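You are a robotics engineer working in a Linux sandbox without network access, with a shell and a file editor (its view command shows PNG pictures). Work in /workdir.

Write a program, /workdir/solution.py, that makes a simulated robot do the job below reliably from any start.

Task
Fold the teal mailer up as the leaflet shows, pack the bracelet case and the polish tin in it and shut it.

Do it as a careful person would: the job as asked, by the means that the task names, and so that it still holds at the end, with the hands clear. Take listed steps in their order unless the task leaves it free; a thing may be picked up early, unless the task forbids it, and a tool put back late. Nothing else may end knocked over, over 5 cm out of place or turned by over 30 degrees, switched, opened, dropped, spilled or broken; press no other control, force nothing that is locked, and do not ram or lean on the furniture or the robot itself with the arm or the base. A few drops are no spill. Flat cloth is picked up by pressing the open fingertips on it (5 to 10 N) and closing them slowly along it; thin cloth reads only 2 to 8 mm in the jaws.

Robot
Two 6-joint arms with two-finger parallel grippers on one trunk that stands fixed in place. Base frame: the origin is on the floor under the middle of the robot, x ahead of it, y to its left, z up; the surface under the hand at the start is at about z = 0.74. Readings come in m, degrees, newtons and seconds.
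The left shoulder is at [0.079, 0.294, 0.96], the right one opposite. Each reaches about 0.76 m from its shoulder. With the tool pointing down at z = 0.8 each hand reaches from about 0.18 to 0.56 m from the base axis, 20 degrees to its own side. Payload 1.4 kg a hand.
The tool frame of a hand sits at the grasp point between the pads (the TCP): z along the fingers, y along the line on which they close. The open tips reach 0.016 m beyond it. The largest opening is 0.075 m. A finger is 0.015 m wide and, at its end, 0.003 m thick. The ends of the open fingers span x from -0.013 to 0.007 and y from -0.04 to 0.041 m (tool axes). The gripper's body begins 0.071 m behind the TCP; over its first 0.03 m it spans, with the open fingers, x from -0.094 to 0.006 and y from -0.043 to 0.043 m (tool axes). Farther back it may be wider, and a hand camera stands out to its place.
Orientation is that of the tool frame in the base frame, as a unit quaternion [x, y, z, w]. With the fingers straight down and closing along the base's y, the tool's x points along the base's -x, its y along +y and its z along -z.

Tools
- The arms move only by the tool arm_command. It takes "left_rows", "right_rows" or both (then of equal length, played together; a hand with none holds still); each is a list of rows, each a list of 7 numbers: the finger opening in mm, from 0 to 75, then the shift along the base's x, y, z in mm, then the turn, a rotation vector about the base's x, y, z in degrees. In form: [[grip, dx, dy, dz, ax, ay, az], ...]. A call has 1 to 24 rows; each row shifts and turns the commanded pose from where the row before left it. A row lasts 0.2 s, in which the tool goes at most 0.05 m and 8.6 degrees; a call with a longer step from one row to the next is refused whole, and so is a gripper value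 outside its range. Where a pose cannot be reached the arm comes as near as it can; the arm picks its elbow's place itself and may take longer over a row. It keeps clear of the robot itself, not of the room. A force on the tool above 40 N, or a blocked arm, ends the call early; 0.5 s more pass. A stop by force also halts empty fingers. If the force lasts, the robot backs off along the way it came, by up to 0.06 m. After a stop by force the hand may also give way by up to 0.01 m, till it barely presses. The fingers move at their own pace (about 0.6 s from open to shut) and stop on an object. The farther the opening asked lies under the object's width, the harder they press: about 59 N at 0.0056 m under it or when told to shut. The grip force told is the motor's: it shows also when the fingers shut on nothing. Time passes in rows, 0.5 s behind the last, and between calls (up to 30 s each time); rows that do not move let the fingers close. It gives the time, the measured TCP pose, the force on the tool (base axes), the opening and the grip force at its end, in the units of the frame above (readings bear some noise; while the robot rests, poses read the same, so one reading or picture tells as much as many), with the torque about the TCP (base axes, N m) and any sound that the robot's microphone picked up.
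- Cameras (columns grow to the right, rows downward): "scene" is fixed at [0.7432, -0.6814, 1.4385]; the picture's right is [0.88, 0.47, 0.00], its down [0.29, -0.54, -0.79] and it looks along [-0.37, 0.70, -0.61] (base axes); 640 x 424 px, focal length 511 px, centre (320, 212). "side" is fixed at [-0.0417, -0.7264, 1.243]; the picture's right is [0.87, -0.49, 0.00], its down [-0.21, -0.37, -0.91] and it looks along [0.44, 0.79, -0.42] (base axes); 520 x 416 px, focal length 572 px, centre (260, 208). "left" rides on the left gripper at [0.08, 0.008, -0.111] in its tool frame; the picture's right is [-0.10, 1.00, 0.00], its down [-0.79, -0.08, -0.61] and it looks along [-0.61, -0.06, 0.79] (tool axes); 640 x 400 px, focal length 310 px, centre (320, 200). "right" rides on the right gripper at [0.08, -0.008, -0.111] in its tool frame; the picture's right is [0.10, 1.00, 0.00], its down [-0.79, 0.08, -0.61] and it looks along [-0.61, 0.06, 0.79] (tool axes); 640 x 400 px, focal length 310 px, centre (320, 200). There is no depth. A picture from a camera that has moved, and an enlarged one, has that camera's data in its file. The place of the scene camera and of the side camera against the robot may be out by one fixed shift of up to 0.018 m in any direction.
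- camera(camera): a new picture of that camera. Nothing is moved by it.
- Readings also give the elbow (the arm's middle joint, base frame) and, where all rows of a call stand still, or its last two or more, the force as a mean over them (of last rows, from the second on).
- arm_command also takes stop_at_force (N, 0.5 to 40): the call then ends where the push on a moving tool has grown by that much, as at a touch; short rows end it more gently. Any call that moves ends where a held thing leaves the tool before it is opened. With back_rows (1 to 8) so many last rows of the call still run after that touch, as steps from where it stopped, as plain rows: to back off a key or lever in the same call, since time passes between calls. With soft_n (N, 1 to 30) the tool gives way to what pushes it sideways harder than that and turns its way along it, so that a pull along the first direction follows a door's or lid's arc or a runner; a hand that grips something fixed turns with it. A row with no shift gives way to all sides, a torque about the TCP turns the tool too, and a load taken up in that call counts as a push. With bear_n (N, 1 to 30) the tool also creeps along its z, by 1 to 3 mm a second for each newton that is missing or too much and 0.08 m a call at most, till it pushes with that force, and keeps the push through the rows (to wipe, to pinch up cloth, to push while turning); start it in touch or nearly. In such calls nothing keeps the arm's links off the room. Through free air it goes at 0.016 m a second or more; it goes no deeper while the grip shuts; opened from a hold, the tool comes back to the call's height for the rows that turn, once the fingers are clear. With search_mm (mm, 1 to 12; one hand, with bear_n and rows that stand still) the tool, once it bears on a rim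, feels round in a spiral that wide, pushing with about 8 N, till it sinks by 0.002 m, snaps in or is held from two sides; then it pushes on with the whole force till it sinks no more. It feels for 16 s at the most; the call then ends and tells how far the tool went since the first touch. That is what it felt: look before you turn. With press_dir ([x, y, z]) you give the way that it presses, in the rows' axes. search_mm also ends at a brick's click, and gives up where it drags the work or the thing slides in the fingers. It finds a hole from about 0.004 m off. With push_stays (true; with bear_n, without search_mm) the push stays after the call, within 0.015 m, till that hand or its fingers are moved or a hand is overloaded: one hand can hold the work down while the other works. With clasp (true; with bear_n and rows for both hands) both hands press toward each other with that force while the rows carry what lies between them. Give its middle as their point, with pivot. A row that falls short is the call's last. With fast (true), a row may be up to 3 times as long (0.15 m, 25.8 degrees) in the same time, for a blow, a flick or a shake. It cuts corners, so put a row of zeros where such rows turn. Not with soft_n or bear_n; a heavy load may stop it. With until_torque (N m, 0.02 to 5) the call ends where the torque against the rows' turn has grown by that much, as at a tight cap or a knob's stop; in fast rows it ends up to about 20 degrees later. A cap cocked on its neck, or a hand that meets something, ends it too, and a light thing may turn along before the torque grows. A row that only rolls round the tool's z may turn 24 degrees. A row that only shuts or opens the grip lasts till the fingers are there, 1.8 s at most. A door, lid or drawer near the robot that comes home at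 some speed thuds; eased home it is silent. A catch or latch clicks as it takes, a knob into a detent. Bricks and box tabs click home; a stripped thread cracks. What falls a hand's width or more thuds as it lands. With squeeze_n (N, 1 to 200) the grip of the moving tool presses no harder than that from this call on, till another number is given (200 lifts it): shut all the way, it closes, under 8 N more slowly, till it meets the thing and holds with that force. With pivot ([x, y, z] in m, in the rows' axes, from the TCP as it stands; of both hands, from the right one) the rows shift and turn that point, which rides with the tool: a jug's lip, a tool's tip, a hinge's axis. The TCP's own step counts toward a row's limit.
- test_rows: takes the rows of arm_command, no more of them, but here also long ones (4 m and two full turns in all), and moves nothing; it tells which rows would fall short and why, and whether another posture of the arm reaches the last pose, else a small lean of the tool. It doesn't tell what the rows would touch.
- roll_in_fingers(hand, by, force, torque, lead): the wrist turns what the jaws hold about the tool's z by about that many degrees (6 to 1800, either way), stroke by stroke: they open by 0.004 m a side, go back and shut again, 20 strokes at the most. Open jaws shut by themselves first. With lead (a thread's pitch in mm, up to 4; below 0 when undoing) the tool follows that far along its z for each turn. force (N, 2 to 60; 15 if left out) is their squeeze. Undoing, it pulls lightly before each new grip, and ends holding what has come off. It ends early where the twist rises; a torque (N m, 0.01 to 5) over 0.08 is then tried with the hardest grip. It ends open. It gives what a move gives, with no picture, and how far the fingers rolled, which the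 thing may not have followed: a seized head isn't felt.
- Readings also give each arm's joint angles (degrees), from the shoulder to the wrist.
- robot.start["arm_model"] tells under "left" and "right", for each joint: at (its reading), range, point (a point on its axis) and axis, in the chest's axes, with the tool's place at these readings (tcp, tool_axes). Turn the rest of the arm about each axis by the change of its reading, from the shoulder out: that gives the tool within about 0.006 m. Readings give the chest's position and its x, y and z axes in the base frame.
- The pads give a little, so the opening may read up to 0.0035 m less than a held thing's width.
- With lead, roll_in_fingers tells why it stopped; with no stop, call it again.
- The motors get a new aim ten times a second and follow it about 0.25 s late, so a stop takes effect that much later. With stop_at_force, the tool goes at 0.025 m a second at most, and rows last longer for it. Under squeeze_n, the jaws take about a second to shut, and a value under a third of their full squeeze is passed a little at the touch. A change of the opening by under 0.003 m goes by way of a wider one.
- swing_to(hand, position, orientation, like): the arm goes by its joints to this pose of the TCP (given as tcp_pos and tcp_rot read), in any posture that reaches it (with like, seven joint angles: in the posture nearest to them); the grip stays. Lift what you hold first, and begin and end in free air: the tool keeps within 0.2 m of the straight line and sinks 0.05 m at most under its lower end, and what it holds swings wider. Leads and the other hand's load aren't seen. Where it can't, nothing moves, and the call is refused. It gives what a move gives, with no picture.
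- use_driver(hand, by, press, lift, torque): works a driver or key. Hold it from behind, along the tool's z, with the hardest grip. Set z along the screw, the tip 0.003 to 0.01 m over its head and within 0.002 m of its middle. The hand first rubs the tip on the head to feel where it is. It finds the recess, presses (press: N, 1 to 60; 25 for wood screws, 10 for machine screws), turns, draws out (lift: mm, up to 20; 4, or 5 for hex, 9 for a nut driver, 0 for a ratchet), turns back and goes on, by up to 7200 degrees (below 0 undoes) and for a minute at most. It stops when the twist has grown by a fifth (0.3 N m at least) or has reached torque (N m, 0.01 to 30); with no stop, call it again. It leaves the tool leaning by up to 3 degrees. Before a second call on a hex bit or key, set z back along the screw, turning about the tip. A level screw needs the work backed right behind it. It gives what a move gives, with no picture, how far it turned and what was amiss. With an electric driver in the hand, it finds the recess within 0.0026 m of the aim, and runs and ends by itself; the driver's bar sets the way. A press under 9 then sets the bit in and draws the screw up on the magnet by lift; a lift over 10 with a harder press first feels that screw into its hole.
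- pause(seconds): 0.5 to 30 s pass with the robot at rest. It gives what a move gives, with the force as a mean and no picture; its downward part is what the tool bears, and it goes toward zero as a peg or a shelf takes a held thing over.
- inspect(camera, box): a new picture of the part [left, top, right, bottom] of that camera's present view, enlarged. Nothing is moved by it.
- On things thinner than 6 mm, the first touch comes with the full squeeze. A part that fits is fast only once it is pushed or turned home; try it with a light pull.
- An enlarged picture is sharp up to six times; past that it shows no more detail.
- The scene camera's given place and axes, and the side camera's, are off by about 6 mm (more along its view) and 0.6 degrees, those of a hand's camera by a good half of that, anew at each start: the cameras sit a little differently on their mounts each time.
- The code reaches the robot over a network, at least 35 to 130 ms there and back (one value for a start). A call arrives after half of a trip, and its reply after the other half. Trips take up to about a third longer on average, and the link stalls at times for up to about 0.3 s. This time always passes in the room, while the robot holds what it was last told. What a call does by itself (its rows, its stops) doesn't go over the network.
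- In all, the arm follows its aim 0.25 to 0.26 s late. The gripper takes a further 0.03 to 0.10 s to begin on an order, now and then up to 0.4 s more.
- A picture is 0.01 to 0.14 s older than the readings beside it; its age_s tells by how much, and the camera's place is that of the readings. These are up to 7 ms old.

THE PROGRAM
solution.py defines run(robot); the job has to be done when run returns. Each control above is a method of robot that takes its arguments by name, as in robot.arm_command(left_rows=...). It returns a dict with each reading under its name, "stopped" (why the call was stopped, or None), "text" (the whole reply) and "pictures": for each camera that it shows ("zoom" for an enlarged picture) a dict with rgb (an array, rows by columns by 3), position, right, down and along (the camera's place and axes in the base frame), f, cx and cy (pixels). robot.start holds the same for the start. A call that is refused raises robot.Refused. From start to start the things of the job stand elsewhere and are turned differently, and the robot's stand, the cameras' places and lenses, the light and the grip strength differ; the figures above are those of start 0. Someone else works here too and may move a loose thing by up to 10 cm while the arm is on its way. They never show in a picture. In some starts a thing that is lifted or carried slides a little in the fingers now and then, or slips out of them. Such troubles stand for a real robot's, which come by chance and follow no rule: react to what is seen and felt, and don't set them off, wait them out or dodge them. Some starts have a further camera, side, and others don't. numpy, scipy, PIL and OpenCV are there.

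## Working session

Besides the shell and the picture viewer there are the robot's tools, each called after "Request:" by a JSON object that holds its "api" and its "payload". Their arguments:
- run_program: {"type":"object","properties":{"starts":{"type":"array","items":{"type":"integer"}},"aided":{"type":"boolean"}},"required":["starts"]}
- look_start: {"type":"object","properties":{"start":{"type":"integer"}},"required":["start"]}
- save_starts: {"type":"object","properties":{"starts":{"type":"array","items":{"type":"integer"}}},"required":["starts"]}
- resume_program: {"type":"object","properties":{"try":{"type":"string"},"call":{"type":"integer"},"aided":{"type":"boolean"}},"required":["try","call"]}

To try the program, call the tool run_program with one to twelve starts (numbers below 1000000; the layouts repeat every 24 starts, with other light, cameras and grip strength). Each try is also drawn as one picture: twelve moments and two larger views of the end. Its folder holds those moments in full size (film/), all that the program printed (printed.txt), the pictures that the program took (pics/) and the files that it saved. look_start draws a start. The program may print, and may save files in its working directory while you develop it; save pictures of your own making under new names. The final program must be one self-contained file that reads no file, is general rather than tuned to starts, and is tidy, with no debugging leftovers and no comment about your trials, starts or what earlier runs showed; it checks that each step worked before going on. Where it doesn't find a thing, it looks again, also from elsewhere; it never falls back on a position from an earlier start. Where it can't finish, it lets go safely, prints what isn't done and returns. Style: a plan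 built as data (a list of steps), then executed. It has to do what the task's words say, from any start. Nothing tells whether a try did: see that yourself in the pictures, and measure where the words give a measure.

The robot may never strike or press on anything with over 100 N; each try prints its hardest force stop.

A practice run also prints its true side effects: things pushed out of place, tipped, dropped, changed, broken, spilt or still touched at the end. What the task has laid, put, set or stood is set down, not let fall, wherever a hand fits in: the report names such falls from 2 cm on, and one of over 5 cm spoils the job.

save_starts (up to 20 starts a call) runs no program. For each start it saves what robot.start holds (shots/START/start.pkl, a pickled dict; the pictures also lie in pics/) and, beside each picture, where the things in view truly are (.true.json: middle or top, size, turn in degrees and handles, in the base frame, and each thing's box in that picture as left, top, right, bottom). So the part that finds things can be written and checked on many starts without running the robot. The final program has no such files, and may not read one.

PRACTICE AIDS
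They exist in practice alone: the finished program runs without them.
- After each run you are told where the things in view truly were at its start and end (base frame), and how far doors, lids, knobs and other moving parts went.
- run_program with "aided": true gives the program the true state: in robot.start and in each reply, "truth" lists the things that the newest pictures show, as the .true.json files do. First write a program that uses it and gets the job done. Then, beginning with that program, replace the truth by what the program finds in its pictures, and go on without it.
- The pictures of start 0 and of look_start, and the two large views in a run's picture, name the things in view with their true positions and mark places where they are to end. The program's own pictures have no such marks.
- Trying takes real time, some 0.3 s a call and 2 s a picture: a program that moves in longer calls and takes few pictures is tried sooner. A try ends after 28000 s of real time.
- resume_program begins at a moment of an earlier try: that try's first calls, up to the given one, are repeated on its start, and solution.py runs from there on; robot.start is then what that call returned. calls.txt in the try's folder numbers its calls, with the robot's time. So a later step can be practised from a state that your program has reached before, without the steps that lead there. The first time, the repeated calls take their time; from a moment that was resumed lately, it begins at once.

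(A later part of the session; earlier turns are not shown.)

```bash
cd /workdir/dev; cat base.py vis0.py vis1.py
```

```text
import numpy as np
import cv2
from scipy.spatial.transform import Rotation as Rot
from scipy.optimize import least_squares

def rv(v): return Rot.from_rotvec(np.radians(v)).as_matrix()
def logd(R): return np.degrees(Rot.from_matrix(R).as_rotvec())
def unit(v):
    v=np.asarray(v,float); return v/np.linalg.norm(v)
def T(R=np.eye(3),p=(0,0,0)):
    M=np.eye(4); M[:3,:3]=R; M[:3,3]=p; return M
def inv(M): return T(M[:3,:3].T,-M[:3,:3].T@M[:3,3])
def ap(M,P): return np.asarray(P,float)@M[:3,:3].T+M[:3,3]
DOWN=np.diag([-1.,1,-1])
TIP=np.array([-1.,0,16])
def lerp(A,B,s):
    return T(rv(s*logd(B[:3,:3]@A[:3,:3].T))@A[:3,:3],A[:3,3]+s*(B[:3,3]-A[:3,3]))

class Arm:
    def __init__(s,side,start):
        s.side=side; m=start['arm_model'][side]; k=[0,1,3,4,5,6]
        s.at=np.array(m['at'])[k]; s.range=np.array(m['range'])[k]; s.axis=np.array(m['axis'])[k]
        chest=T(np.array(start['chest axes']).T,np.array(start['chest position'])*1000)
        s.point=ap(chest,np.array(m['point'])[k]*1000); s.axis=s.axis@chest[:3,:3].T
        s.axis/=np.linalg.norm(s.axis,axis=1)[:,None]
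        s.read(start); s.home=s.pose.copy(); s.cmd=s.pose.copy(); s.grip=75.
    def read(s,r):
        n=s.side
        s.pose=T(Rot.from_quat(r[n+'_tcp_rot']).as_matrix(),np.array(r[n+'_tcp_pos'])*1000)
        s.q=np.array(r[n+'_joint angles'])[[0,1,3,4,5,6]]
        s.force=np.array(r.get(n+'_mean force',r[n+'_wrist_force'])); s.width=r[n+'_width']*1000
    def chain(s,q):
        M=np.eye(4); ax=[];pt=[]
        for a,p,d in zip(s.axis,s.point,q-s.at):
            ax.append(M[:3,:3]@a); pt.append(ap(M,p))
            R=cv2.Rodrigues(a*np.radians(d))[0]; M=M@T(R,p-R@p)
        return M@s.home,np.array(ax),np.array(pt)
    def fk(s,q): return s.chain(q)[0]
    def ik(s,G,q=None):
        q=(s.q if q is None else q).copy()
        for _ in range(40):
            M,ax,pt=s.chain(q)
            e=np.r_[G[:3,3]-M[:3,3],200*cv2.Rodrigues(G[:3,:3]@M[:3,:3].T)[0].ravel()]
            if np.abs(e).max()<.05: break
            J=np.c_[np.cross(ax,M[:3,3]-pt),200*ax].T
            d=np.degrees(np.linalg.solve(J.T@J+25*np.eye(6),J.T@e))
            q=q+d*min(1,25/np.abs(d).max())
        margin=np.minimum(q-s.range[:,0],s.range[:,1]-q).min()
        return q,(margin if np.abs(e).max()<1 else -np.abs(e).max()-50)

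class Bot:
    def __init__(s,robot):
        s.r=robot; s.arms={n:Arm(n,robot.start) for n in('left','right')}; s.L=s.arms['left']; s.R=s.arms['right']; s.last=robot.start; s.n=0
    def call(s,name,**k):
        r=getattr(s.r,name)(**k); s.n+=1
        if 'left_tcp_pos' in r:
            s.last=r
            for a in s.arms.values(): a.read(r)
            s.extra=[l for l in r['text'].split('\n') if not l.startswith(('time:','left_','right_','chest ','stops so far','left joints allow','right joints allow','truth'))]
            if s.extra: print('  [%d]'%s.n,' | '.join(s.extra)[:260])
        return r
    def rows(s,arm,way,step=35,turn=8):
        out=[]; cur=arm.cmd; g=arm.grip
        for w in way:
            G,g2=w if isinstance(w,tuple) else (w,g)
            n=max(1,int(np.ceil(max(np.linalg.norm(G[:3,3]-cur[:3,3])/step,np.linalg.norm(logd(G[:3,:3]@cur[:3,:3].T))/turn))))
            for i in range(n): out.append([float(g+(g2-g)*(i+1)/n),*map(float,(G[:3,3]-cur[:3,3])/n),*map(float,logd(G[:3,:3]@cur[:3,:3].T)/n)])
            cur=G; g=g2
        return out
    def play(s,rows,**k):
        n=max(len(v) for v in rows.values())
        for a,v in rows.items(): v+= [[v[-1][0],0,0,0,0,0,0]]*(n-len(v))
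        for i in range(0,n,24):
            r=s.call('arm_command',**{a.side+'_rows':v[i:i+24] for a,v in rows.items()},**k)
            for a,v in rows.items():
                for w in v[i:i+24]: a.cmd=T(rv(w[4:])@a.cmd[:3,:3],a.cmd[:3,3]+w[1:4]); a.grip=w[0]
            for a in rows: open('data.txt','a').write(repr([s.n,a.side,a.cmd.tolist(),a.pose.tolist(),a.q.tolist(),a.force.tolist(),list(r[a.side+'_wrist_torque'])])+'\n')
            if r['stopped']:
                if 'limit' in r['text']: raise RuntimeError(r['stopped'])
                for a in rows: a.cmd=a.pose.copy()
                return r
        return r
    def go(s,ways,step=35,turn=8,**k):
        return s.play({a:s.rows(a,w if isinstance(w,list) else [w],step,turn) for a,w in ways.items()},**k)
    def pic(s,name,box=None):
        r=s.call('camera',camera=name) if box is None else s.call('inspect',camera=name,box=[int(b) for b in box])
        return Cam(list(r['pictures'].values())[0],r.get('truth'))

class Cam:
    def __init__(s,p,truth=None):
        s.rgb=p['rgb']; s.f=p['f']; s.c=np.array([p['cx'],p['cy']])-.5; s.truth=truth
        U,_,V=np.linalg.svd(np.array([p['right'],p['down'],p['along']],float).T)
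        s.pose=T(U@V,np.array(p['position'])*1000)
    def px(s,P,pose=None):
        q=ap(inv(s.pose if pose is None else pose),P); return s.c+s.f*q[...,:2]/np.maximum(q[...,2:],1)
    def ray(s,px,pose=None):
        px=np.asarray(px,float); return np.concatenate([(px-s.c)/s.f,np.ones(px.shape[:-1]+(1,))],-1)@(s.pose if pose is None else pose)[:3,:3].T
    def hit(s,px,z,pose=None):
        pose=s.pose if pose is None else pose
        d=s.ray(px,pose); return pose[:3,3]+d*((z-pose[2,3])/np.minimum(d[...,2:],-1e-6))

def tool(tip,yaw=0,pitch=0,roll=0):
    R=rv([0,0,yaw])@rv([0,pitch,0])@rv([roll,0,0])@DOWN
    return T(R,np.asarray(tip,float)-R@TIP)
HALF=np.array([(0,-182.6),(32.5,-182.6),(34,-184.7),(63,-184.7),(64.5,-182.6),(81.5,-182.6),(83.5,-121.9),(87.6,-121.9),(131.7,-121.9),(141.6,-103),(141.6,-62.2),(143,-62.2),(143,62.2),(141.6,62.2),(141.6,103),(131.7,121.9),(87.6,121.9),(83,125.8),(93.5,128.4),(102,133.6),(110.7,141.8),(118.4,152.4),(126.8,166.1),(134,182),(134,218.4),(82.3,238.9),(79,243.5),(67.5,292.5),(0,292.5)])
def teal(rgb):
    x=cv2.GaussianBlur(rgb.astype(np.float32),(0,0),.7)
    r,g,b=x[...,0],x[...,1],x[...,2]
    return (np.minimum(g,b*1.1)-r)/(g+25), x.max(2)
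def sample(im,px):
    p=px.reshape(-1,2).astype(np.float32); n=len(p); p=np.r_[p,np.zeros((-n%1000,2),np.float32)].reshape(-1,1000,2)
    return cv2.remap(im,p[...,0],p[...,1],cv2.INTER_LINEAR,borderValue=0).ravel()[:n].reshape(px.shape[:-1])
def outline(half,step=4):
    poly=np.r_[half,half[-2:0:-1]*[-1,1]]; P=[];N=[]
    for a,b in zip(poly,np.roll(poly,-1,0)):
        l=np.linalg.norm(b-a)
        if l<6: continue
        n=int(l/step); t=(np.arange(n)+.5)/n
        P+=list(a+np.outer(t,b-a)); N+=[np.array([b[1]-a[1],a[0]-b[0]])/l]*n
    return np.c_[P,np.full(len(P),.8)],np.c_[N,np.zeros(len(N))]
def edges(cam,C,P,N,rng):
    if not hasattr(cam,'t'): cam.t,cam.v=teal(cam.rgb)
    p=cam.px(P,C); tg=cam.px(P+np.cross(N,[0,0,1]),C)-p; n=np.c_[tg[:,1],-tg[:,0]]; n/=np.linalg.norm(n,axis=1)[:,None]+1e-9
    n*=np.sign(((cam.px(P+N,C)-p)*n).sum(1))[:,None]
    s=np.arange(-rng-4,rng+4.01,.5); X=p[:,None]+s[None,:,None]*n[:,None]
    t=sample(cam.t,X); v=sample(cam.v,X)
    d=t[:,4:-12]-t[:,12:-4]; k=(d-.002*np.abs(s[8:-8])).argmax(1)+8; i=np.arange(len(p))
    hi=t[i,k-7]; lo=t[i,k+7]
    ok=(hi>.17)&(lo<.1)&(v[i,k+7]>.6*v[i,k-7])&(v[i,k+8]>0)
    w=t[i[:,None],k[:,None]+np.arange(-7,8)]
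    off=s[k]+(np.clip((w-lo[:,None])/(hi-lo+1e-6)[:,None],0,1).sum(1)-7.5)*.5
    return ok,p+off[:,None]*n,n
def nudge(x,c): return T(np.eye(3),c+x[3:])@T(rv(x[:3]))@T(np.eye(3),-c)
def pnp(cam,C,P,N,rngs=(30,20,10,5,3),prior=(5,20)):
    C0=C; x=np.zeros(6); c=C[:3,3]+150*C[:3,2]
    for rng in rngs:
        ok,e,n=edges(cam,C,P,N,rng)
        f=lambda x: np.r_[((cam.px(P[ok],nudge(x,c)@C0)-e[ok])*n[ok]).sum(1),x[:3]/prior[0],x[3:]/prior[1]]
        r=least_squares(f,x,loss='cauchy',f_scale=rng/4); x=r.x; C=nudge(x,c)@C0
    return C,ok,e,n,r.fun[:-6]
def mirror(half): return half+[(-u,v) for u,v in half[::-1]]
PANELS={'floor':(None,None,mirror([(86,-64.5),(86,64.5)])),
 'F':('floor',((0,-64.5),(-1,0)),mirror([(85,-121.7),(85,-64.5)])),
 'T':('F',((0,-121.7),(-1,0)),mirror([(83.5,-126.4),(83.5,-121.7)])),
 'I':('T',((0,-126.4),(-1,0)),mirror([(81.5,-183),(83.4,-126.4)])),
 'B':('floor',((0,64.5),(1,0)),mirror([(85,64.5),(85,121.4)])),
 'L':('B',((0,121.4),(1,0)),mirror([(82.3,121.4),(82.3,243.5)])),
 'P':('L',((0,243.5),(1,0)),mirror([(79,243.5),(67.5,292.5)]))}
for k_,s_ in(('r',1),('l',-1)):
    fl=lambda pts,t=1:[(s_*u,t*v) for u,v in pts]
    ear=[(87.6,62.2),(141.6,62.2),(141.6,103),(131.7,121.9),(87.6,121.9)]
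    PANELS['S'+k_]=('floor',((86*s_,0),(0,-s_)),fl([(86,-62.2),(143,-62.2),(143,62.2),(86,62.2)]))
    PANELS['Ef'+k_]=('S'+k_,((0,-62.2),(-1,0)),fl(ear,-1))
    PANELS['Eb'+k_]=('S'+k_,((0,62.2),(1,0)),fl(ear))
    PANELS['W'+k_]=('L',((82.3*s_,0),(0,-s_)),fl([(82.3,125.8),(93.5,128.4),(102,133.6),(110.7,141.8),(118.4,152.4),(126.8,166.1),(134,182),(134,218.4),(82.3,238.9)]))
class Card:
    def __init__(s,step=4):
        s.names=list(PANELS); s.planes=[]; P=[];N=[];K=[]
        for i,(parent,hinge,poly) in enumerate(PANELS.values()):
            poly=np.array(poly,float); c=poly.mean(0); pl=[]
            for a,b in zip(poly,np.roll(poly,-1,0)):
                l=np.linalg.norm(b-a); n=np.array([b[1]-a[1],a[0]-b[0]])/l; n*=np.sign(n@(a-c)); pl.append([*n,-n@a]); m=int(l/step)
                if l>6: P+=list(a+np.outer((np.arange(m)+.5)/m,b-a)); N+=[n]*m; K+=[i]*m
            s.planes.append(np.array(pl))
        s.P=np.c_[P,np.zeros(len(P))]; s.N=np.c_[N,np.zeros(len(N))]; s.K=np.array(K)
    def frames(s,ang):
        F={}
        for k,(parent,hinge,_) in PANELS.items():
            if parent is None: F[k]=np.eye(4); continue
            p=np.r_[hinge[0],0.]; R=cv2.Rodrigues(np.r_[hinge[1],0.]*np.radians(ang.get(k,0)))[0]; F[k]=F[parent]@T(R,p-R@p)
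        return np.array(list(F.values()))
    def depth(s,F,eye,D):
        best=np.full(len(D),np.inf)
        for M,pl in zip(F,s.planes):
            o=ap(inv(M),eye); d=D@M[:3,:3]; t=(np.sign(o[2])*.8-o[2])/np.where(abs(d[:,2])<1e-9,1e-9,d[:,2]); X=o+t[:,None]*d
            best=np.where((t>0)&((X[:,:2]@pl[:,:2].T+pl[:,2]).max(1)<0),np.minimum(best,t),best)
        return best
    def view(s,cam,C,F):
        M=F[s.K]; eye=C[:3,3]; X=np.einsum('nij,nj->ni',M[:,:3,:3],s.P)+M[:,:3,3]
        face=np.einsum('ni,ni->n',M[:,:3,2],eye-X); L=s.P+np.outer(np.sign(face),[0,0,.8]); X=X+M[:,:3,2]*L[:,2:]
        N=np.einsum('nij,nj->ni',M[:,:3,:3],s.N); p=cam.px(X,C); tg=cam.px(X+np.cross(N,M[:,:3,2]),C)-p
        n=np.c_[tg[:,1],-tg[:,0]]; n/=np.linalg.norm(n,axis=1)[:,None]+1e-9; n*=np.sign(((cam.px(X+N,C)-p)*n).sum(1))[:,None]
        z=ap(inv(C),X)[:,2]; size=np.array(cam.rgb.shape[1::-1])
        vis=(z>30)&((p>4)&(p<size-5)).all(1)&(s.depth(F,eye,cam.ray(p,C))>z-3)
        free=np.isinf(s.depth(F,eye,cam.ray(p+2*n,C)))&np.isinf(s.depth(F,eye,cam.ray(p+5*n,C)))&np.isfinite(s.depth(F,eye,cam.ray(p-3.5*n,C)))
        return L,p,n,vis,free
CARD=Card()
def rim(cam,p,n,rng):
    if not hasattr(cam,'t'): cam.t,cam.v=teal(cam.rgb)
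    s=np.arange(-rng-4,rng+4.01,.5); X=p[:,None]+s[None,:,None]*n[:,None]
    t=sample(cam.t,X); v=sample(cam.v,X)
    d=t[:,4:-12]-t[:,12:-4]; k=(d-.002*np.abs(s[8:-8])).argmax(1)+8; i=np.arange(len(p))
    hi=t[i,k-7]; lo=t[i,k+7]
    ok=(hi>.17)&(lo<.1)&(v[i,k+7]>.6*v[i,k-7])&(v[i,k+8]>0)
    w=t[i[:,None],k[:,None]+np.arange(-7,8)]
    off=s[k]+(np.clip((w-lo[:,None])/(hi-lo+1e-6)[:,None],0,1).sum(1)-7.5)*.5
    return ok,p+off[:,None]*n
def fit(cam,C,ang,rngs,prior):
    C0=C; x=np.zeros(6); c=C[:3,3]+150*C[:3,2]; F=CARD.frames(ang)
    for rng in rngs:
        L,p,n,vis,free=CARD.view(cam,C,F); use=np.where(vis&free)[0]
        ok,e=rim(cam,p[use],n[use],rng); use=use[ok]; e=e[ok]; M=F[CARD.K[use]]; X=np.einsum('nij,nj->ni',M[:,:3,:3],L[use])+M[:,:3,3]
        f=lambda x: np.r_[((cam.px(X,nudge(x,c)@C0)-e)*n[use]).sum(1),x[:3]/prior[0],x[3:]/prior[1]]
        r=least_squares(f,x,loss='cauchy',f_scale=rng/4); x=r.x; C=nudge(x,c)@C0
    return C,use,r.fun[:-6]
def overlay(cam,C,ang):
    L,p,n,vis,free=CARD.view(cam,C,CARD.frames(ang)); im=cam.rgb[...,::-1].copy()
    for q,f in zip(p[vis],free[vis]): cv2.circle(im,tuple(np.int32(q*8)),6,(0,0,255) if f else (0,255,255),-1,cv2.LINE_AA,3)
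    return im
```

```bash
cd /workdir/dev; cat cal.py ops.py e22.py r1.py mk.sh mkr.sh; cat ../r.sh ../dat.sh ../v.sh
```

```text
import pickle
BP,BN=outline(HALF)
LOG=open('log.txt','w')
def log(*a):
    print(*[np.round(x,1) if isinstance(x,(np.ndarray,float)) else x for x in a],file=LOG); LOG.flush()
def say(*a):
    log(*a); print(*[np.round(x,1) if isinstance(x,(np.ndarray,float)) else x for x in a])
def mount(b,a):
    cam=b.pic(a.side,[200,115,440,215]); C=inv(a.pose)@cam.pose; v=cv2.GaussianBlur(cam.rgb.max(2).astype('f'),(0,0),1); tips=[]; pts=[]
    for sg in(-1,1):
        P=np.array([5.5,sg*(a.width/2+1.3),15.6]); p=cam.px(P,C); x0,y0=np.maximum(np.int32(p)-[70,70],0); w=v[y0:y0+170,x0:x0+140]
        m=(w<(np.percentile(w,5)+np.percentile(w,60))/2).astype('u1'); n,l,S,_=cv2.connectedComponentsWithStats(m); m=l==1+S[1:,4].argmax()
        r=np.where(m.any(1))[0][0]; tips.append([x0+np.where(m[r:r+3])[1].mean(),y0+r-.5]); pts.append(P)
    r=least_squares(lambda x:np.r_[(cam.px(pts,T(C[:3,:3],C[:3,3]+x))-tips).ravel()/1.,x/4],np.zeros(3))
    a.shift=r.x; a.K=T(C[:3,:3],C[:3,3]+r.x); log('mount',a.side,r.x,r.fun[:4])
class World:
    def __init__(s,b):
        s.b=b; s.obs=[]; s.cams={n:Cam({**p,'rgb':None}) for n,p in b.r.start['pictures'].items()}
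        for a in b.arms.values(): a.dq=np.zeros(6); a.fix=np.eye(4); a.shift=np.zeros(3)
    def model(s,a,q=None,pose=None,dq=None):
        q=a.q if q is None else q
        return a.fk(q+(a.dq if dq is None else dq))@inv(a.fk(q))@(a.pose if pose is None else pose)
    def true(s,a): return a.fix@s.model(a)
    def tip(s,a,P=TIP): return ap(inv(s.B)@s.true(a),P)
    def look(s,a,ang={},learn=True,tag=None):
        first=not any(o[0] is a for o in s.obs); rngs=(40,25,12,6,3,2) if first else (14,8,5,3,2)
        cam=s.b.pic(a.side); K=inv(a.pose)@cam.pose; K[:3,3]+=a.shift
        C,use,res=fit(cam,inv(s.B)@s.true(a)@K,ang,rngs,(5,20) if first else (.7,2))
        if tag: cv2.imwrite(f'v{s.b.n:03d}_{tag}.png',overlay(cam,C,ang)[::-1,::-1])
        M=C@inv(K); log('look',a.side,len(use),float(np.median(abs(res))),ap(M,TIP)-s.tip(a),logd(M[:3,:3]@(inv(s.B)@s.true(a))[:3,:3].T))
        if learn is None: return
        if learn:
            s.obs.append((a,a.q,a.pose,s.B@M))
            def f(x):
                r=[x/3]
                for aa,q,pose,G in s.obs:
                    if aa is a: t=s.model(a,q,pose,x); r+=[(ap(t,TIP)-ap(G,TIP))/1.5,logd(t[:3,:3]@G[:3,:3].T)/.4]
                return np.concatenate(r)
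            a.dq=least_squares(f,a.dq).x
        a.fix=s.B@M@inv(s.model(a))
    def aim(s,a,G,F=None,P=TIP):
        G=inv(a.fix)@s.B@G; q,m=a.ik(G,a.q+a.dq)
        if m<0: log('UNREACH',a.side,ap(G,TIP),q,m)
        if F is not None:
            F=s.B[:3,:3]@np.asarray(F,float); M,ax,pt=a.chain(q); d=(np.cross(ax,ap(M,P)-pt)@F)/1000/np.array([70,70,70,35,10,10.])
            for i in(5,4,3): R=rv(-np.degrees(d[i])*ax[i]); G=T(R,pt[i]-R@pt[i])@G
            G=T(p=-d[:3]@np.cross(ax[:3],pt[3]-pt[:3])-.3*F)@G
        return a.fk(q-a.dq)@inv(a.fk(q))@G
    def go(s,ways,**k):
        return s.b.go({a:[(s.aim(a,w[0],*w[2:]),w[1]) if isinstance(w,tuple) else s.aim(a,w) for w in (ws if isinstance(ws,list) else [ws])] for a,ws in ways.items()},**k)
    def shift(s,a,d,n=1,grip=None,**k):
        d=s.B[:3,:3]@np.array(d,float)/n
        return s.b.play({a:[[a.grip if grip is None else grip,*map(float,d),0,0,0] for _ in range(n)]},**k)
    def angles(s,tag='',cam='scene',zoom=None):
        if zoom is not None:
            p=Cam(s.b.r.start['pictures'][cam]).px(ap(s.B,zoom[:3])); w=zoom[3]
            c=s.b.pic(cam,[max(0,p[0]-w),max(0,p[1]-w*.66),min(640 if cam=='scene' else 520,p[0]+w),min(416,p[1]+w*.66)])
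        else: c=s.b.pic(cam)
        t=c.truth; t=t['things'] if isinstance(t,dict) else t
        cv2.imwrite(f'v{s.b.n:03d}_{tag}.png',c.rgb[...,::-1])
        out={''.join(w[0] for w in x['name'].split()[2:]) if x['name'].count(' ')>2 else x['name'][12:]:round(x['now']) for x in t if 'now' in x and abs(x['now'])>.6}
        m=[x for x in t if x['name']=='teal mailer']
        say(s.b.n,tag,out,(ap(inv(s.B),np.array(m[0]['centre'])*1000).round(0),m[0]['yaw'],m[0]['tilt']) if m else '')
def trueB(t):
    t=t['things'] if isinstance(t,dict) else t
    D={x['name']:x for x in t}; c=np.array(D['teal mailer']['centre'])*1000
    yaw=D['teal mailer']['yaw']
    return T(rv([0,0,yaw]),[c[0],c[1],740.8])
def hand(at,x,z,P=TIP):
    z=unit(z); x=unit(np.asarray(x,float)-np.dot(x,z)*z); R=np.array([x,np.cross(z,x),z]).T
    return T(R,np.asarray(at,float)-R@np.asarray(P,float))
def begin(robot):
    b=Bot(robot); w=World(b); w.B=trueB(robot.start['truth'])
    for a in(b.L,b.R): mount(b,a)
    return b,w
def turn(w,a,P,axis,deg,n,grip=None,d=(0,0,0),**k):
    ax=w.B[:3,:3]@unit(axis); c=ap(a.pose,P)-a.pose[:3,3]; rows=[]; R=rv(ax*deg/n); g0=a.grip; d=w.B[:3,:3]@np.array(d,float)/n
    for i in range(n):
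        c2=R@c; rows.append([float(g0 if grip is None else g0+(grip-g0)*(i+1)/n),*map(float,c-c2+d),*map(float,ax*deg/n)]); c=c2
    return w.b.play({a:rows},**k)
def natural(w,a,at,tilt=20,spin=0):
    p=ap(w.B,at); d=p-a.point[0]; az=np.degrees(np.arctan2(d[1],d[0]))
    R=rv([0,0,az])@rv([0,-tilt,0])@rv([0,0,spin])@DOWN
    return inv(w.B)@T(R,p-R@TIP)
def now(b,name,box=None,tag='',cam='scene'):
    c=b.pic(cam,box); cv2.imwrite(f'v{b.n:03d}_{tag}.png',c.rgb[::-1,::-1,::-1] if cam in('left','right') else c.rgb[...,::-1]); th=c.truth; th=th['things'] if isinstance(th,dict) else th
    return [x['now'] for n in name for x in th if x['name']=='teal mailer '+n]
def zbox(w,P,half,cam='scene'):
    p=w.cams[cam].px(ap(w.B,P)); return [max(0,p[0]-half),max(0,p[1]-half*.66),min(640 if cam=='scene' else 520,p[0]+half),min(416,p[1]+half*.66)]
def peek(w,a,P,half,tag,names=()):
    C=inv(w.B)@w.true(a)@a.K; c=w.cams[a.side]; p=np.clip(c.px(P,C),[half,half*.625],[640-half,400-half*.625])
    return now(w.b,names,[p[0]-half,p[1]-half*.625,p[0]+half,p[1]+half*.625],tag,a.side)
def resync(w):
    c=w.b.pic('scene'); w.B=trueB(c.truth)
    for a in w.b.arms.values(): a.cmd=a.pose.copy() if False else a.cmd
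Z=np.array([0,0,1.]); N_=np.array([1.,0,0]); V_=np.array([0,1.,0])
def sind(a): return np.sin(np.radians(a))
def cosd(a): return np.cos(np.radians(a))
SHORT={'front wall':'F','wall top':'T','inner wall':'I','back wall':'B','lid':'L','lid flap':'P'}
for s_,k_ in(('right','r'),('left','l')): SHORT.update({s_+' side':'S'+k_,s_+' front ear':'Ef'+k_,s_+' back ear':'Eb'+k_,s_+' lid wing':'W'+k_})
class Job:
    def __init__(s,robot):
        s.b,s.w=begin(robot); b=s.b; s.m=1 if s.w.B[0,0]<0 else -1; s.M=np.array([s.m,1,1.])
        s.bk,s.fr=(b.R,b.L) if s.m>0 else (b.L,b.R); s.ang={}
    def pose(s,at,bulk,z=-Z,side=None,g=0,dx=0):
        z=unit(np.asarray(z,float)*s.M); x=-np.asarray(bulk,float)*s.M; y=np.cross(z,x)
        P=np.array([dx,0 if side is None else np.sign(y@(np.asarray(side)*s.M))*g/2,16.])
        return hand(np.asarray(at,float)*s.M,x,z,P),g
    def go(s,ways,**k): return s.w.go(ways,**k)
    def tip(s,a,side=None):
        M=inv(s.w.B)@s.w.true(a); return ap(M,[0,0 if side is None else np.sign(M[:3,1]@(np.asarray(side)*s.M))*a.width/2,16])*s.M
    def see(s,tag='',box=(0,0,30,230),cam='scene',sync=True,extra=()):
        c=s.b.pic(cam,zbox(s.w,np.array(box[:3])*s.M,box[3]*511/1150,cam)); t=c.truth; t=t['things'] if isinstance(t,dict) else t
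        cv2.imwrite(f'v{s.b.n:03d}_{tag}.png',c.rgb[...,::-1]); nf={'r':'n','l':'f'} if s.m>0 else {'r':'f','l':'n'}; new={}
        for x in t:
            if 'now' in x and x['name'][12:] in SHORT:
                k=SHORT[x['name'][12:]]; k=k[:-1]+nf[k[-1]] if k[-1] in 'rl' else k
                if abs(x['now']-s.ang.get(k,0))>.9: new[k]=x['now']
                s.ang[k]=x['now']
        mv=''
        if any(x['name']=='teal mailer' for x in t):
            B=trueB(t); d=inv(s.w.B)@B; tilt=[x['tilt'] for x in t if x['name']=='teal mailer'][0]
            if np.linalg.norm(d[:3,3])>1.5 or abs(d[0,1])>.01 or tilt: mv='moved %s %.0f tilt %s'%(np.round(d[:2,3]*s.M[:2]),logd(d[:3,:3])[2],tilt)
            if sync and tilt<4: s.w.B=B
        say(s.b.n,tag,' '.join('%s=%s'%kv for kv in new.items()),mv,*extra)
    def park(s,a):
        sg=1 if a is s.bk else -1
        return s.pose((60,sg*290,170),-N_,g=a.grip)
    def up(s,a,h=100,grip=None,free=False):
        z=s.tip(a)[2]; G=inv(s.w.B)@a.fix@s.w.model(a); G[2,3]+=max(0,h-z); s.go({a:(G,a.grip if grip is None else grip)}); s.free() if free else 0
    def give(s,a,at):
        r=np.linalg.norm((ap(s.w.B,np.array(at,float)*s.M)-a.point[0])[:2])-20
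        return r*r/80000+.3
    def hold(s,a,at,lean,force=14):
        z=-Z*cosd(25)-np.asarray(lean)*sind(25); P=lambda h:s.pose((*at,h),-N_,z)
        s.go({a:[P(90),P(8)]},squeeze_n=200); s.go({a:[P(0),(*P(0),Z*force)]},step=12)
    def pinch(s,a,H,e,L,th,bulk,roll=36,d=13,sq=11,force=15,bias=-2.5):
        H=np.array(H,float); o=L*cosd(th)+4; g=min(75,o+d); I=H+e*(o-g); roll=roll if th>1.2 else 27
        def P(h,r,w,grip,F=(0,0,0)):
            G,_=s.pose(I+Z*h,bulk,-Z*cosd(r)+e*sind(r),-e,w); return G,grip,np.array(F)*s.M,ap(inv(G),(I+Z*h)*s.M)
        s.go({a:P(40,bias,g,g)},squeeze_n=200); s.look(a); s.go({a:P(8,bias,g,g)})
        err=ap(P(8,bias,g,g)[0],TIP)-s.w.tip(a); I=I+err*s.M*[1,1,0]
        s.go({a:[P(0,bias,g,g),P(0,bias,g,g,Z*force)]},step=15)
        s.w.shift(a,(0,0,0),3,grip=L-1,squeeze_n=sq); w=a.width; ex=[a.force,w,s.b.last[a.side+'_grasp_force']]
        s.go({a:[P(0,r,w,L-1,Z*force+e*4*min(1,(r+3)/6)) for r in np.r_[-1.5,-.5,.5,2,np.arange(4,roll+1,2.5)]]})
        ex+=[a.width,s.b.last[a.side+'_grasp_force'],a.force,s.tip(a,-e)-I]
        if a.width>L+1: s.wait(3)
        s.go({a:[P(0,roll,75,75),P(30,roll,75,75)]},squeeze_n=200,step=15); s.free()
        return ex
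    def pad(s,H,e,L,th,bulk,r=42,inter=5):
        H=np.array(H,float)
        if th<=90: at=H+e*(L*cosd(th)+.8*sind(th)-inter*np.clip((80-th)/30,0,1))+Z*max(5,L*sind(th)-(L-r))
        else: at=H+e*(r*cosd(th)+.8*sind(th))+Z*(r*sind(th)-.8*cosd(th))
        return s.pose(at,bulk,-Z,e,75)
    def settle(s,a,G,n=2,lim=14):
        G=G[0] if isinstance(G,tuple) else G; tot=np.zeros(3)
        for _ in range(n):
            d=ap(G,TIP)-s.w.tip(a); new=tot+d; new*=min(1,lim/np.linalg.norm(new))
            if np.linalg.norm(d)<1.5: break
            s.w.shift(a,new-tot,2); tot=new
    def wait(s,t): s.b.call('pause',seconds=t)
    def lift(s,a,key,H,e,L,bulk):
        for k in range(6):
            th=s.ang.get(key,0)
            if th>11: break
            ex=s.pinch(a,H,e,L,th,bulk); s.see('pinch',extra=ex)
    def crease(s,a,key,H,e,L,bulk,peak):
        th=s.ang[key]; r=L-14; P=lambda t,**k:s.pad(H,e,L,t,bulk,r,**k)
        G,g=P(th,inter=-6); s.go({a:[(T(p=(0,0,40))@G,g),(G,g)]})
        s.go({a:[P(t,inter=8) for t in np.linspace(th,peak,int((peak-th)/9)+2)]}); s.settle(a,P(peak)); s.wait(6); s.see('peak',extra=(a.force,s.tip(a,e)))
        s.go({a:[P(t) for t in np.linspace(peak,.577*peak-14,8)]}); s.up(a,100); s.see('rel')
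    def earpose(s,sg,ep,th,z=6,clear=0,pitch=32,g=32,yaw=None):
        e=sg*N_; o=ep*V_; roll=np.interp(th,[60,110,150],[7,0,-8]); g=np.interp(th,[110,135],[g,0]); r=np.interp(th,[30,110],[55,45])
        yaw=np.interp(th,[0,60],[30 if sg>0 else 10,35]) if yaw is None else yaw
        d=lambda t:o*cosd(t)-e*sind(t); nr=lambda t:e*cosd(t)+o*sind(t)
        at=86*e+62.2*o+Z*z+r*d(th)+(1+clear+np.interp(th-yaw,[0,60,120],[0,8,7]))*nr(th)
        return s.pose(at,-d(yaw),-Z*cosd(pitch)-d(yaw)*sind(pitch)-nr(yaw)*sind(roll),nr(yaw),g)
    def ear(s,a,sg,ep,peak=152):
        P=lambda t,**k:s.earpose(sg,ep,t,**k)
        s.go({a:P(0,z=80,clear=28,g=55)}); s.free(a); s.look(a); s.go({a:P(0,clear=24,g=55)}); s.settle(a,P(0,clear=24,g=55),1)
        s.go({a:[P(t) for t in np.linspace(0,peak,16)]}); s.settle(a,P(peak),1); s.wait(6); s.see('peak',extra=(a.force,s.tip(a,sg*N_)))
        s.go({a:[P(t) for t in np.linspace(peak,.577*peak-10,8)]+[P(.577*peak-10,z=80)]}); s.see('rel')
    def tipover(s,a,ep,deg,v=25,pitch=34):
        o=-ep*V_; P=lambda z,g,n=86:s.pose((n,ep*v,z),-o,-Z*cosd(pitch)-o*sind(pitch),None,g)
        s.go({a:P(85,50,92)}); s.free(a); s.look(a); s.go({a:P(18,50,92)}); s.settle(a,P(18,50,90),1); s.go({a:[P(18,25),P(18,0)]}); s.w.shift(a,(0,0,0),1,grip=0)
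        G=P(18,0)[0]; h=np.array([0,ep*64.5,0]); R=lambda t:(lambda r:T(r,h-r@h))(rv([-ep*t,0,0]))
        s.go({a:[(R(t)@G,0,Z*4) for t in np.linspace(0,deg,int(deg/6)+1)]}); s.wait(3); s.see('tipped',box=(0,0,80,300),extra=(a.width,a.force),sync=False)
        s.go({a:[(R(t)@G,0) for t in np.linspace(deg,0,int(deg/7)+1)]}); s.go({a:[P(18,40),P(85,40)]}); s.free(a); s.see('back')
    def pin(s,a,at,o,force=16,pitch=38):
        P=lambda h:s.pose((*at,h),-o,-Z*cosd(pitch)-o*sind(pitch))
        s.go({a:P(85)},squeeze_n=200); s.free(a); s.look(a); s.go({a:P(8)}); s.settle(a,P(8),1); s.go({a:[P(0),(*P(0),Z*force)]},step=12)
    def front(s,a):
        o=-V_; D=lambda rho:-Z*cosd(rho)-o*sind(rho); B=lambda at,rho,g:s.pose(at,-N_,D(rho),V_,g)
        def up(ph,clear=0):
            d=o*cosd(ph)+Z*sind(ph); nr=o*sind(ph)-Z*cosd(ph); k=np.interp(ph,[60,85],[1,0])
            return B(64.5*o+d*(118*k+101*(1-k))+k*(18*D(30))+(5*k+3*(1-k)+clear)*(o*cosd(30)-Z*sind(30)),30,0)
        def over(ps,r=42):
            rho=np.interp(ps,[100,160],[30,0]); d=Z*cosd(ps)+V_*sind(ps); nr=Z*sind(ps)-V_*cosd(ps)
            at=62*o+57*Z+r*d+nr*np.interp(ps,[0,90,180],[5.5,3,3])
            return B(at,rho,float(np.clip((at[1]+65.5)/cosd(rho),0,75)) if ps>20 else 0)
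        ph=s.ang['F']; G,g=up(ph,15); s.go({a:(T(p=(0,0,50))@G,g)}); s.free(a); s.look(a); s.go({a:(G,g)}); s.settle(a,(G,g),1)
        s.go({a:[up(t) for t in np.linspace(ph,90,12)]}); s.see('up',box=(0,-60,50,200),extra=(a.force,s.tip(a,V_)))
        s.go({a:[over(t) for t in np.linspace(0,90,10)]}); s.see('over',box=(0,-60,50,200),extra=(a.force,s.tip(a,V_)))
        s.up(s.bk,110); s.go({s.bk:s.park(s.bk)}); s.free(s.bk); s.see('alone',box=(0,-60,50,200))
        s.go({a:[over(t) for t in np.linspace(90,135,6)]}); s.see('135',box=(0,-60,50,200),extra=(a.force,a.width))
        s.go({a:[over(t) for t in np.linspace(135,180,6)]}); s.w.shift(a,(0,0,0),2,grip=0); s.see('180',box=(0,-60,50,200),extra=(a.force,a.width))
        s.w.shift(a,(0,0,0),2,grip=25); s.up(a,90); s.free(a); s.see('done',box=(0,-60,50,200))
    def look(s,a,**k):
        nf={'n':'r','f':'l'} if s.m>0 else {'n':'l','f':'r'}
        s.w.look(a,{(n[:-1]+nf[n[-1]] if n[-1] in 'nf' and len(n)>1 else n):v for n,v in s.ang.items()},**k)
    def free(s,*arms):
        for a in arms or(s.bk,s.fr):
            d=inv(a.cmd)@a.pose
            if np.linalg.norm(d[:3,3])>7 or np.linalg.norm(logd(d[:3,:3]))>3: say('resync',a.side,d[:3,3],logd(d[:3,:3])); a.cmd=a.pose.copy()
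    def drag(s,x,y,vb=180,vf=-95):
        w=s.w; B0=w.B; B1=T(rv([0,0,90+90*s.m]),[x,y,740.8])
        P=lambda h:{a:s.pose((0,v,h),-N_,-Z*cosd(20)-np.sign(v)*V_*sind(20)) for a,v in((s.bk,vb),(s.fr,vf))}
        s.go({a:[P(90)[a],P(8)[a]] for a in(s.bk,s.fr)}); s.go(P(-16),step=12)
        n=int(max(np.linalg.norm(B1[:3,3]-B0[:3,3]),2.5*np.linalg.norm(logd(B1[:3,:3]@B0[:3,:3].T)))/12)+1
        s.go({a:[(inv(B0)@lerp(B0,B1,(i+1)/n)@G,g) for i in range(n)] for a,(G,g) in P(-16).items()})
        w.B=B1
        for _ in range(2):
            s.b.play({a:[[0,*map(float,B1[:3,:3]@((ap(G,TIP)-w.tip(a))*[1,1,0])/2),0,0,0] for _ in range(2)] for a,(G,g) in P(-16).items()})
        s.go(P(5),step=12); s.go(P(100)); s.free(); s.see('drag')
    def wake(s):
        s.go({s.bk:s.pose((40,100,110),-V_-N_*.6,g=75),s.fr:s.pose((40,-200,130),V_-N_*.6,g=75)}); s.w.look(s.bk); s.w.look(s.fr)
import io,base64
def save(j):
    class P(pickle.Pickler):
        def persistent_id(s,o):
            if o is j.b.r: return 'robot'
            if isinstance(o,type) and globals().get(o.__name__) is o and o.__module__==Job.__module__: return o.__name__
    j.b.last={k:v for k,v in j.b.last.items() if k not in('pictures','truth')}
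    with open(f'state{j.b.n}.pkl','wb') as f: P(f).dump(j)
    print('saved',j.b.n)
def restore(robot):
    class U(pickle.Unpickler):
        def persistent_load(s,p): return robot if p=='robot' else globals()[p]
    return U(io.BytesIO(base64.b64decode(STATE))).load()
def sides(j):
    a,h=j.fr,j.bk
    for sg,key in((1,'Sn'),(-1,'Sf')):
        H=(86*sg,-42,0); e=N_*sg
        j.go({h:j.park(h)}); j.free()
        j.lift(a,key,H,e,57,V_); j.up(a,60)
        j.hold(h,(-10 if sg>0 else 40,95),V_)
        j.crease(a,key,H,e,57,V_,162); j.up(h,100,free=True)
    save(j)
def ears(j):
    for ep,a,h in((-1,j.fr,j.bk),(1,j.bk,j.fr)):
        j.go({a:j.park(a)}); j.free()
        j.hold(h,(10,-ep*(100 if ep>0 else 85)),-ep*V_)
        for sg in(1,-1): j.ear(a,sg,ep)
        j.up(h,110,free=True)
    j.go({j.fr:j.park(j.fr)}); save(j)
def front(j):
    j.tipover(j.bk,-1,55); save(j)
    j.pin(j.bk,(0,25),V_); j.front(j.fr); save(j)
def run(robot):
    j=Job(robot); j.wake(); j.drag(400,30*j.m); sides(j); ears(j); front(j)
#!/bin/bash
cd /workdir/dev; cat base.py vis0.py vis1.py cal.py ops.py "$@" > ../solution.py; python3 -m py_compile ../solution.py
#!/bin/bash
# mkr.sh RUN CALL files...
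cd /workdir/dev; f=$(ls -d ../runs/$1*)/state$2.pkl; shift; shift; cat base.py vis0.py vis1.py cal.py ops.py "$@" > ../solution.py; echo "STATE='$(base64 -w0 $f)'" >> ../solution.py; python3 -m py_compile ../solution.py
#!/bin/bash
cd /workdir; cat $(ls -d runs/*|tail -1)/log.txt
#!/bin/bash
cd /workdir; python3 - $1 $2 $(ls -d runs/*|tail -1) <<'P'
import numpy as np,sys
np.set_printoptions(precision=0,suppress=True,linewidth=200)
for l in open(sys.argv[3]+'/data.txt'):
    n,side,cmd,pose,q,F,tq=eval(l); cmd,pose=np.array(cmd),np.array(pose); t=lambda M:M[:3,3]+16*M[:3,2]
    if int(sys.argv[1])<=n<=int(sys.argv[2]): print(n,side[0],t(cmd),t(pose),np.array(q),np.array(F))
P
#!/bin/bash
# montage of v*.png of last run: v.sh cols scale [glob] [rundir]
cd /workdir; d=${4:-$(ls -d runs/*|tail -1)}; python3 montage.py pics/m.png ${1:-3} ${2:-0.7} $(ls $d/v${3:-*}.png)
```

View /workdir/start0/pics/000_scene.png

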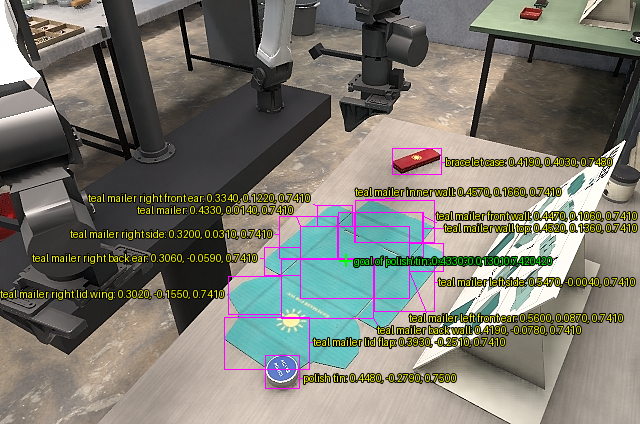

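```bash
cd /workdir; ls pics | head -50; ls shots/8 shots/8/pics; cat shots/8/pics/*scene.true.json | head -c 5000; nproc; free -g; python3 -c "import mujoco" ; pip list 2>/dev/null | head -40
```

```text
m.png
m2.png
shots/8:
pics
start.pkl

shots/8/pics:
000_left.json
000_left.png
000_left.true.json
000_right.json
000_right.png
000_right.true.json
000_scene.json
000_scene.png
000_scene.true.json
000_side.json
000_side.png
000_side.true.json
{"time_s": 0.0, "things": [{"name": "teal mailer", "centre": [0.421, 0.046, 0.741], "size": [0.172, 0.129, 0.002], "yaw": 167.0, "tilt": 0, "foot_top_z": [0.74, 0.742], "box": [296, 199, 426, 280]}, {"name": "bracelet case", "centre": [0.548, 0.357, 0.748], "size": [0.125, 0.042, 0.017], "yaw": -2.0, "tilt": 0, "foot_top_z": [0.74, 0.757], "box": [143, 319, 241, 378]}, {"name": "teal mailer inside", "top": [0.421, 0.045, 0.742], "size": [0.146, 0.096], "yaw": 167.0}, {"name": "polish tin", "centre": [0.363, -0.313, 0.748], "size": [0.052, 0.052, 0.017], "yaw": 94.0, "tilt": 0, "foot_top_z": [0.74, 0.757], "box": [452, 132, 458, 146]}, {"name": "teal mailer right front ear", "centre": [0.331, 0.161, 0.741], "handles": [[0.34, 0.182, 0.741]], "moves": "turns", "axis": [0.97, -0.23, 0.0], "pivot": [0.323, 0.133, 0.741], "now": -0.0, "shut_open": [90.0, 0.0], "box": [367, 279, 419, 317]}, {"name": "teal mailer right lid wing", "centre": [0.277, -0.111, 0.741], "handles": [[0.254, -0.121, 0.741]], "moves": "turns", "axis": [0.23, 0.97, 0.0], "pivot": [0.299, -0.113, 0.741], "now": 0.0, "shut_open": [90.0, 0.0], "box": [441, 186, 489, 218]}, {"name": "teal mailer right back ear", "centre": [0.289, -0.017, 0.741], "handles": [[0.288, -0.04, 0.741]], "moves": "turns", "axis": [-0.97, 0.23, 0.0], "pivot": [0.295, 0.012, 0.741], "now": 0.0,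 "shut_open": [90.0, 0.0], "box": [427, 219, 467, 249]}, {"name": "teal mailer right side", "centre": [0.309, 0.072, 0.741], "moves": "turns", "axis": [0.23, 0.97, 0.0], "pivot": [0.337, 0.066, 0.741], "now": -0.0, "shut_open": [90.0, 0.0], "box": [387, 236, 457, 295]}, {"name": "teal mailer lid", "centre": [0.379, -0.132, 0.741], "moves": "turns", "axis": [-0.97, 0.23, 0.0], "pivot": [0.393, -0.072, 0.741], "now": -0.0, "shut_open": [90.0, 0.0], "box": [359, 160, 469, 217]}, {"name": "teal mailer back wall", "centre": [0.399, -0.045, 0.741], "moves": "turns", "axis": [-0.97, 0.23, 0.0], "pivot": [0.406, -0.017, 0.741], "now": -0.0, "shut_open": [90.0, 0.0], "box": [340, 184, 441, 235]}, {"name": "teal mailer front wall", "centre": [0.442, 0.137, 0.741], "moves": "turns", "axis": [0.97, -0.23, 0.0], "pivot": [0.436, 0.109, 0.741], "now": -0.0, "shut_open": [90.0, 0.0], "box": [273, 236, 386, 303]}, {"name": "teal mailer wall top", "centre": [0.449, 0.167, 0.741], "moves": "turns", "axis": [0.97, -0.23, 0.0], "pivot": [0.449, 0.164, 0.741], "now": -0.0, "shut_open": [90.0, 0.0], "box": [273, 256, 364, 303]}, {"name": "teal mailer inner wall", "centre": [0.456, 0.196, 0.741], "handles": [[0.461, 0.216, 0.741]], "moves": "turns", "axis": [0.97, -0.23, 0.0], "pivot": [0.45, 0.169, 0.741], "now": -0.0, "shut_open": [90.0, 0.0], "box": [251, 257, 363, 327]}, {"name": "teal mailer lid flap", "centre": [0.359, -0.215, 0.741], "handles": [[0.355, -0.232, 0.741]], "moves": "turns", "axis": [-0.97, 0.23, 0.0], "pivot": [0.365, -0.191, 0.741], "now": -0.0, "shut_open": [90.0, 0.0], "box": [433, 159, 472, 184]}, {"name": "teal mailer left lid wing", "centre": [0.479, -0.159, 0.741], "handles": [[0.496, -0.178, 0.741]], "moves": "turns", "axis": [-0.23, -0.97, 0.0], "pivot": [0.459, -0.151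, 0.741], "now": 0.0, "shut_open": [90.0, 0.0], "box": [352, 154, 388, 184]}, {"name": "teal mailer left back ear", "centre": [0.511, -0.069, 0.741], "handles": [[0.495, -0.089, 0.741]], "moves": "turns", "axis": [-0.97, 0.23, 0.0], "pivot": [0.519, -0.041, 0.741], "now": 0.0, "shut_open": [90.0, 0.0], "box": [314, 176, 356, 199]}]}2
               total        used        free      shared  buff/cache   available
Mem:               3           0           3           0           0           3
Swap:              0           0           0
```

```bash
cd /workdir/dev; cat a8.py a9.py off.py; cat ../montage.py
```

```text
for f in('base','vis0','vis1'): exec(open(f+'.py').read())
import os; os.chdir('/tmp')
exec(open('/workdir/dev/cal.py').read()); exec(open('/workdir/dev/ops.py').read())
st=pickle.load(open('/workdir/shots/0/start.pkl','rb')); A={n:Arm(n,st) for n in('left','right')}
j=Job.__new__(Job); j.m=1; j.M=np.ones(3); bk,fr=A['right'],A['left']
lo=np.array([-140,-80,38,-82,12,-112]); hi=np.array([160,110,141,82,168,112])
def ok(a,poses,x,y):
    B=T(rv([0,0,180]),[x,y,740.8]); q=a.q
    for G in poses:
        q,m=a.ik(B@G[0],q)
        if m<0 or (q<lo).any() or (q>hi).any(): return False
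    return True
def rng(name,a,poses):
    out=[]
    for x in(380,400,420,450):
        ys=[y for y in range(-220,221,20) if ok(a,poses,x,y)]
        out.append('%4d..%4d'%(ys[0],ys[-1])+('*' if len(ys)!=(ys[-1]-ys[0])//20+1 else ' ') if ys else '   ---     ')
    print('%-16s'%name,*out,sep=' | ')
def pin(H,e,L,bulk):
    H=np.array(H,float); I=H-13*e
    return [j.pose(I+Z*h,bulk,-Z*cosd(r)+e*sind(r),-e,L+17) for h,r in((30,-2.5),(-20,-2.5),(-20,36),(30,36))]+[j.pad(H,e,L,t,bulk,L-14) for t in(15,90,160)]
if __name__=='__main__':
  for sg in(1,-1):
    n='near' if sg>0 else 'far'
    rng('side fr '+n,fr,pin((86*sg,-42,0),sg*N_,57,V_)); rng('side bk '+n,bk,pin((86*sg,42,0),sg*N_,57,-V_))
    for ep,a in((-1,fr),(1,bk)): rng('ear %d '%ep+n,a,[j.earpose(sg,ep,0,z=80,clear=24,g=55),j.earpose(sg,ep,0,clear=24,g=55),j.earpose(sg,ep,90),j.earpose(sg,ep,150)])
    rng('wing '+n,bk,pin((82.3*sg,200,0),sg*N_,52,-V_))
  rng('flap',bk,pin((0,243.5,0),V_,49,-N_))
  for v in(95,): rng('hold bk',bk,[j.pose((0,v,h),-N_,-Z*cosd(25)-V_*sind(25)) for h in(90,-20)]); rng('hold fr',fr,[j.pose((0,-v,h),-N_,-Z*cosd(25)+V_*sind(25)) for h in(90,-20)])
  rng('hold fr lid',fr,[j.pose((0,150,h),-N_,-Z*cosd(25)+V_*sind(25)) for h in(90,-20)])
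  rng('tip bk',bk,[j.pose((86,v,h),-V_,-Z*cosd(p)-V_*sind(p)) for v,h,p in((-25,85,34),(-25,18,34),(-55,45,-25))])
  rng('pin bk',bk,[j.pose((0,25,h),-V_,-Z*cosd(38)-V_*sind(38)) for h in(85,-20)])
  rng('front',fr,[j.pose((0,v,h),-N_,-Z*cosd(p)+V_*sind(p)) for v,h,p in((-185,20,30),(-70,100,30),(-40,45,30),(-62,15,0),(-62,90,0))])
exec(open('/workdir/dev/a8.py').read().split("if __name__")[0].replace('(380,400,420,450)','(375,390,410,430)'))
for sg in(1,-1):
    n='near' if sg>0 else 'far'
    rng('side fr '+n,fr,pin((86*sg,-45,0),sg*N_,57,V_))
    for ep,a in((-1,fr),(1,bk)): rng('ear %d '%ep+n,a,[j.earpose(sg,ep,0,z=80,clear=24,g=55),j.earpose(sg,ep,0,clear=24,g=55),j.earpose(sg,ep,90),j.earpose(sg,ep,150)])
    rng('wing '+n,bk,pin((82.3*sg,200,0),sg*N_,52,-V_))
for p0 in(-15,0):
  rng('tip fr %d'%p0,fr,[j.pose((86,v,h),V_,-Z*cosd(p)+V_*sind(p)) for v,h,p in((-30,80,p0),(-30,18,p0),(-58,38,p0+50))])
  rng('tip bk back',bk,[j.pose((86,v,h),-V_,-Z*cosd(p)-V_*sind(p)) for v,h,p in((30,80,p0),(30,18,p0),(58,38,p0+50))])
rng('tip bk fwd',bk,[j.pose((86,v,h),-V_,-Z*cosd(p)-V_*sind(p)) for v,h,p in((0,85,38),(0,18,38),(-37,61,-12))])
for a in(bk,fr):
  for p in(0,15): rng('pack %d'%p,a,[j.pose((0,0,h),-N_,-Z*cosd(p)-N_*sind(p)) for h in(85,5)])
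import json,pickle,glob,sys
np.set_printoptions(precision=1,suppress=True,linewidth=200)
def load(fn):
    fn=fn[:-4] if fn.endswith('.png') else fn
    p=json.load(open(fn+'.json')); p['rgb']=cv2.imread(fn+'.png')[...,::-1].copy(); return Cam(p)
import sys, cv2, numpy as np
def montage(files, out, cols=3, scale=1.0):
    ims=[cv2.imread(f) if isinstance(f,str) else f for f in files]
    h=max(i.shape[0] for i in ims); w=max(i.shape[1] for i in ims)
    rows=(len(ims)+cols-1)//cols
    M=np.zeros((rows*h,cols*w,3),np.uint8)
    for k,i in enumerate(ims):
        r,c=divmod(k,cols); M[r*h:r*h+i.shape[0],c*w:c*w+i.shape[1]]=i
        if isinstance(files[k],str):
            cv2.putText(M,'/'.join(files[k].split('/')[-3:]),(c*w+4,r*h+16),0,0.5,(0,255,255),1)
    if scale!=1: M=cv2.resize(M,None,fx=scale,fy=scale,interpolation=cv2.INTER_AREA if scale<1 else cv2.INTER_CUBIC)
    cv2.imwrite(out,M)
if __name__=='__main__':
    montage(sys.argv[4:],sys.argv[1],int(sys.argv[2]),float(sys.argv[3]))
```

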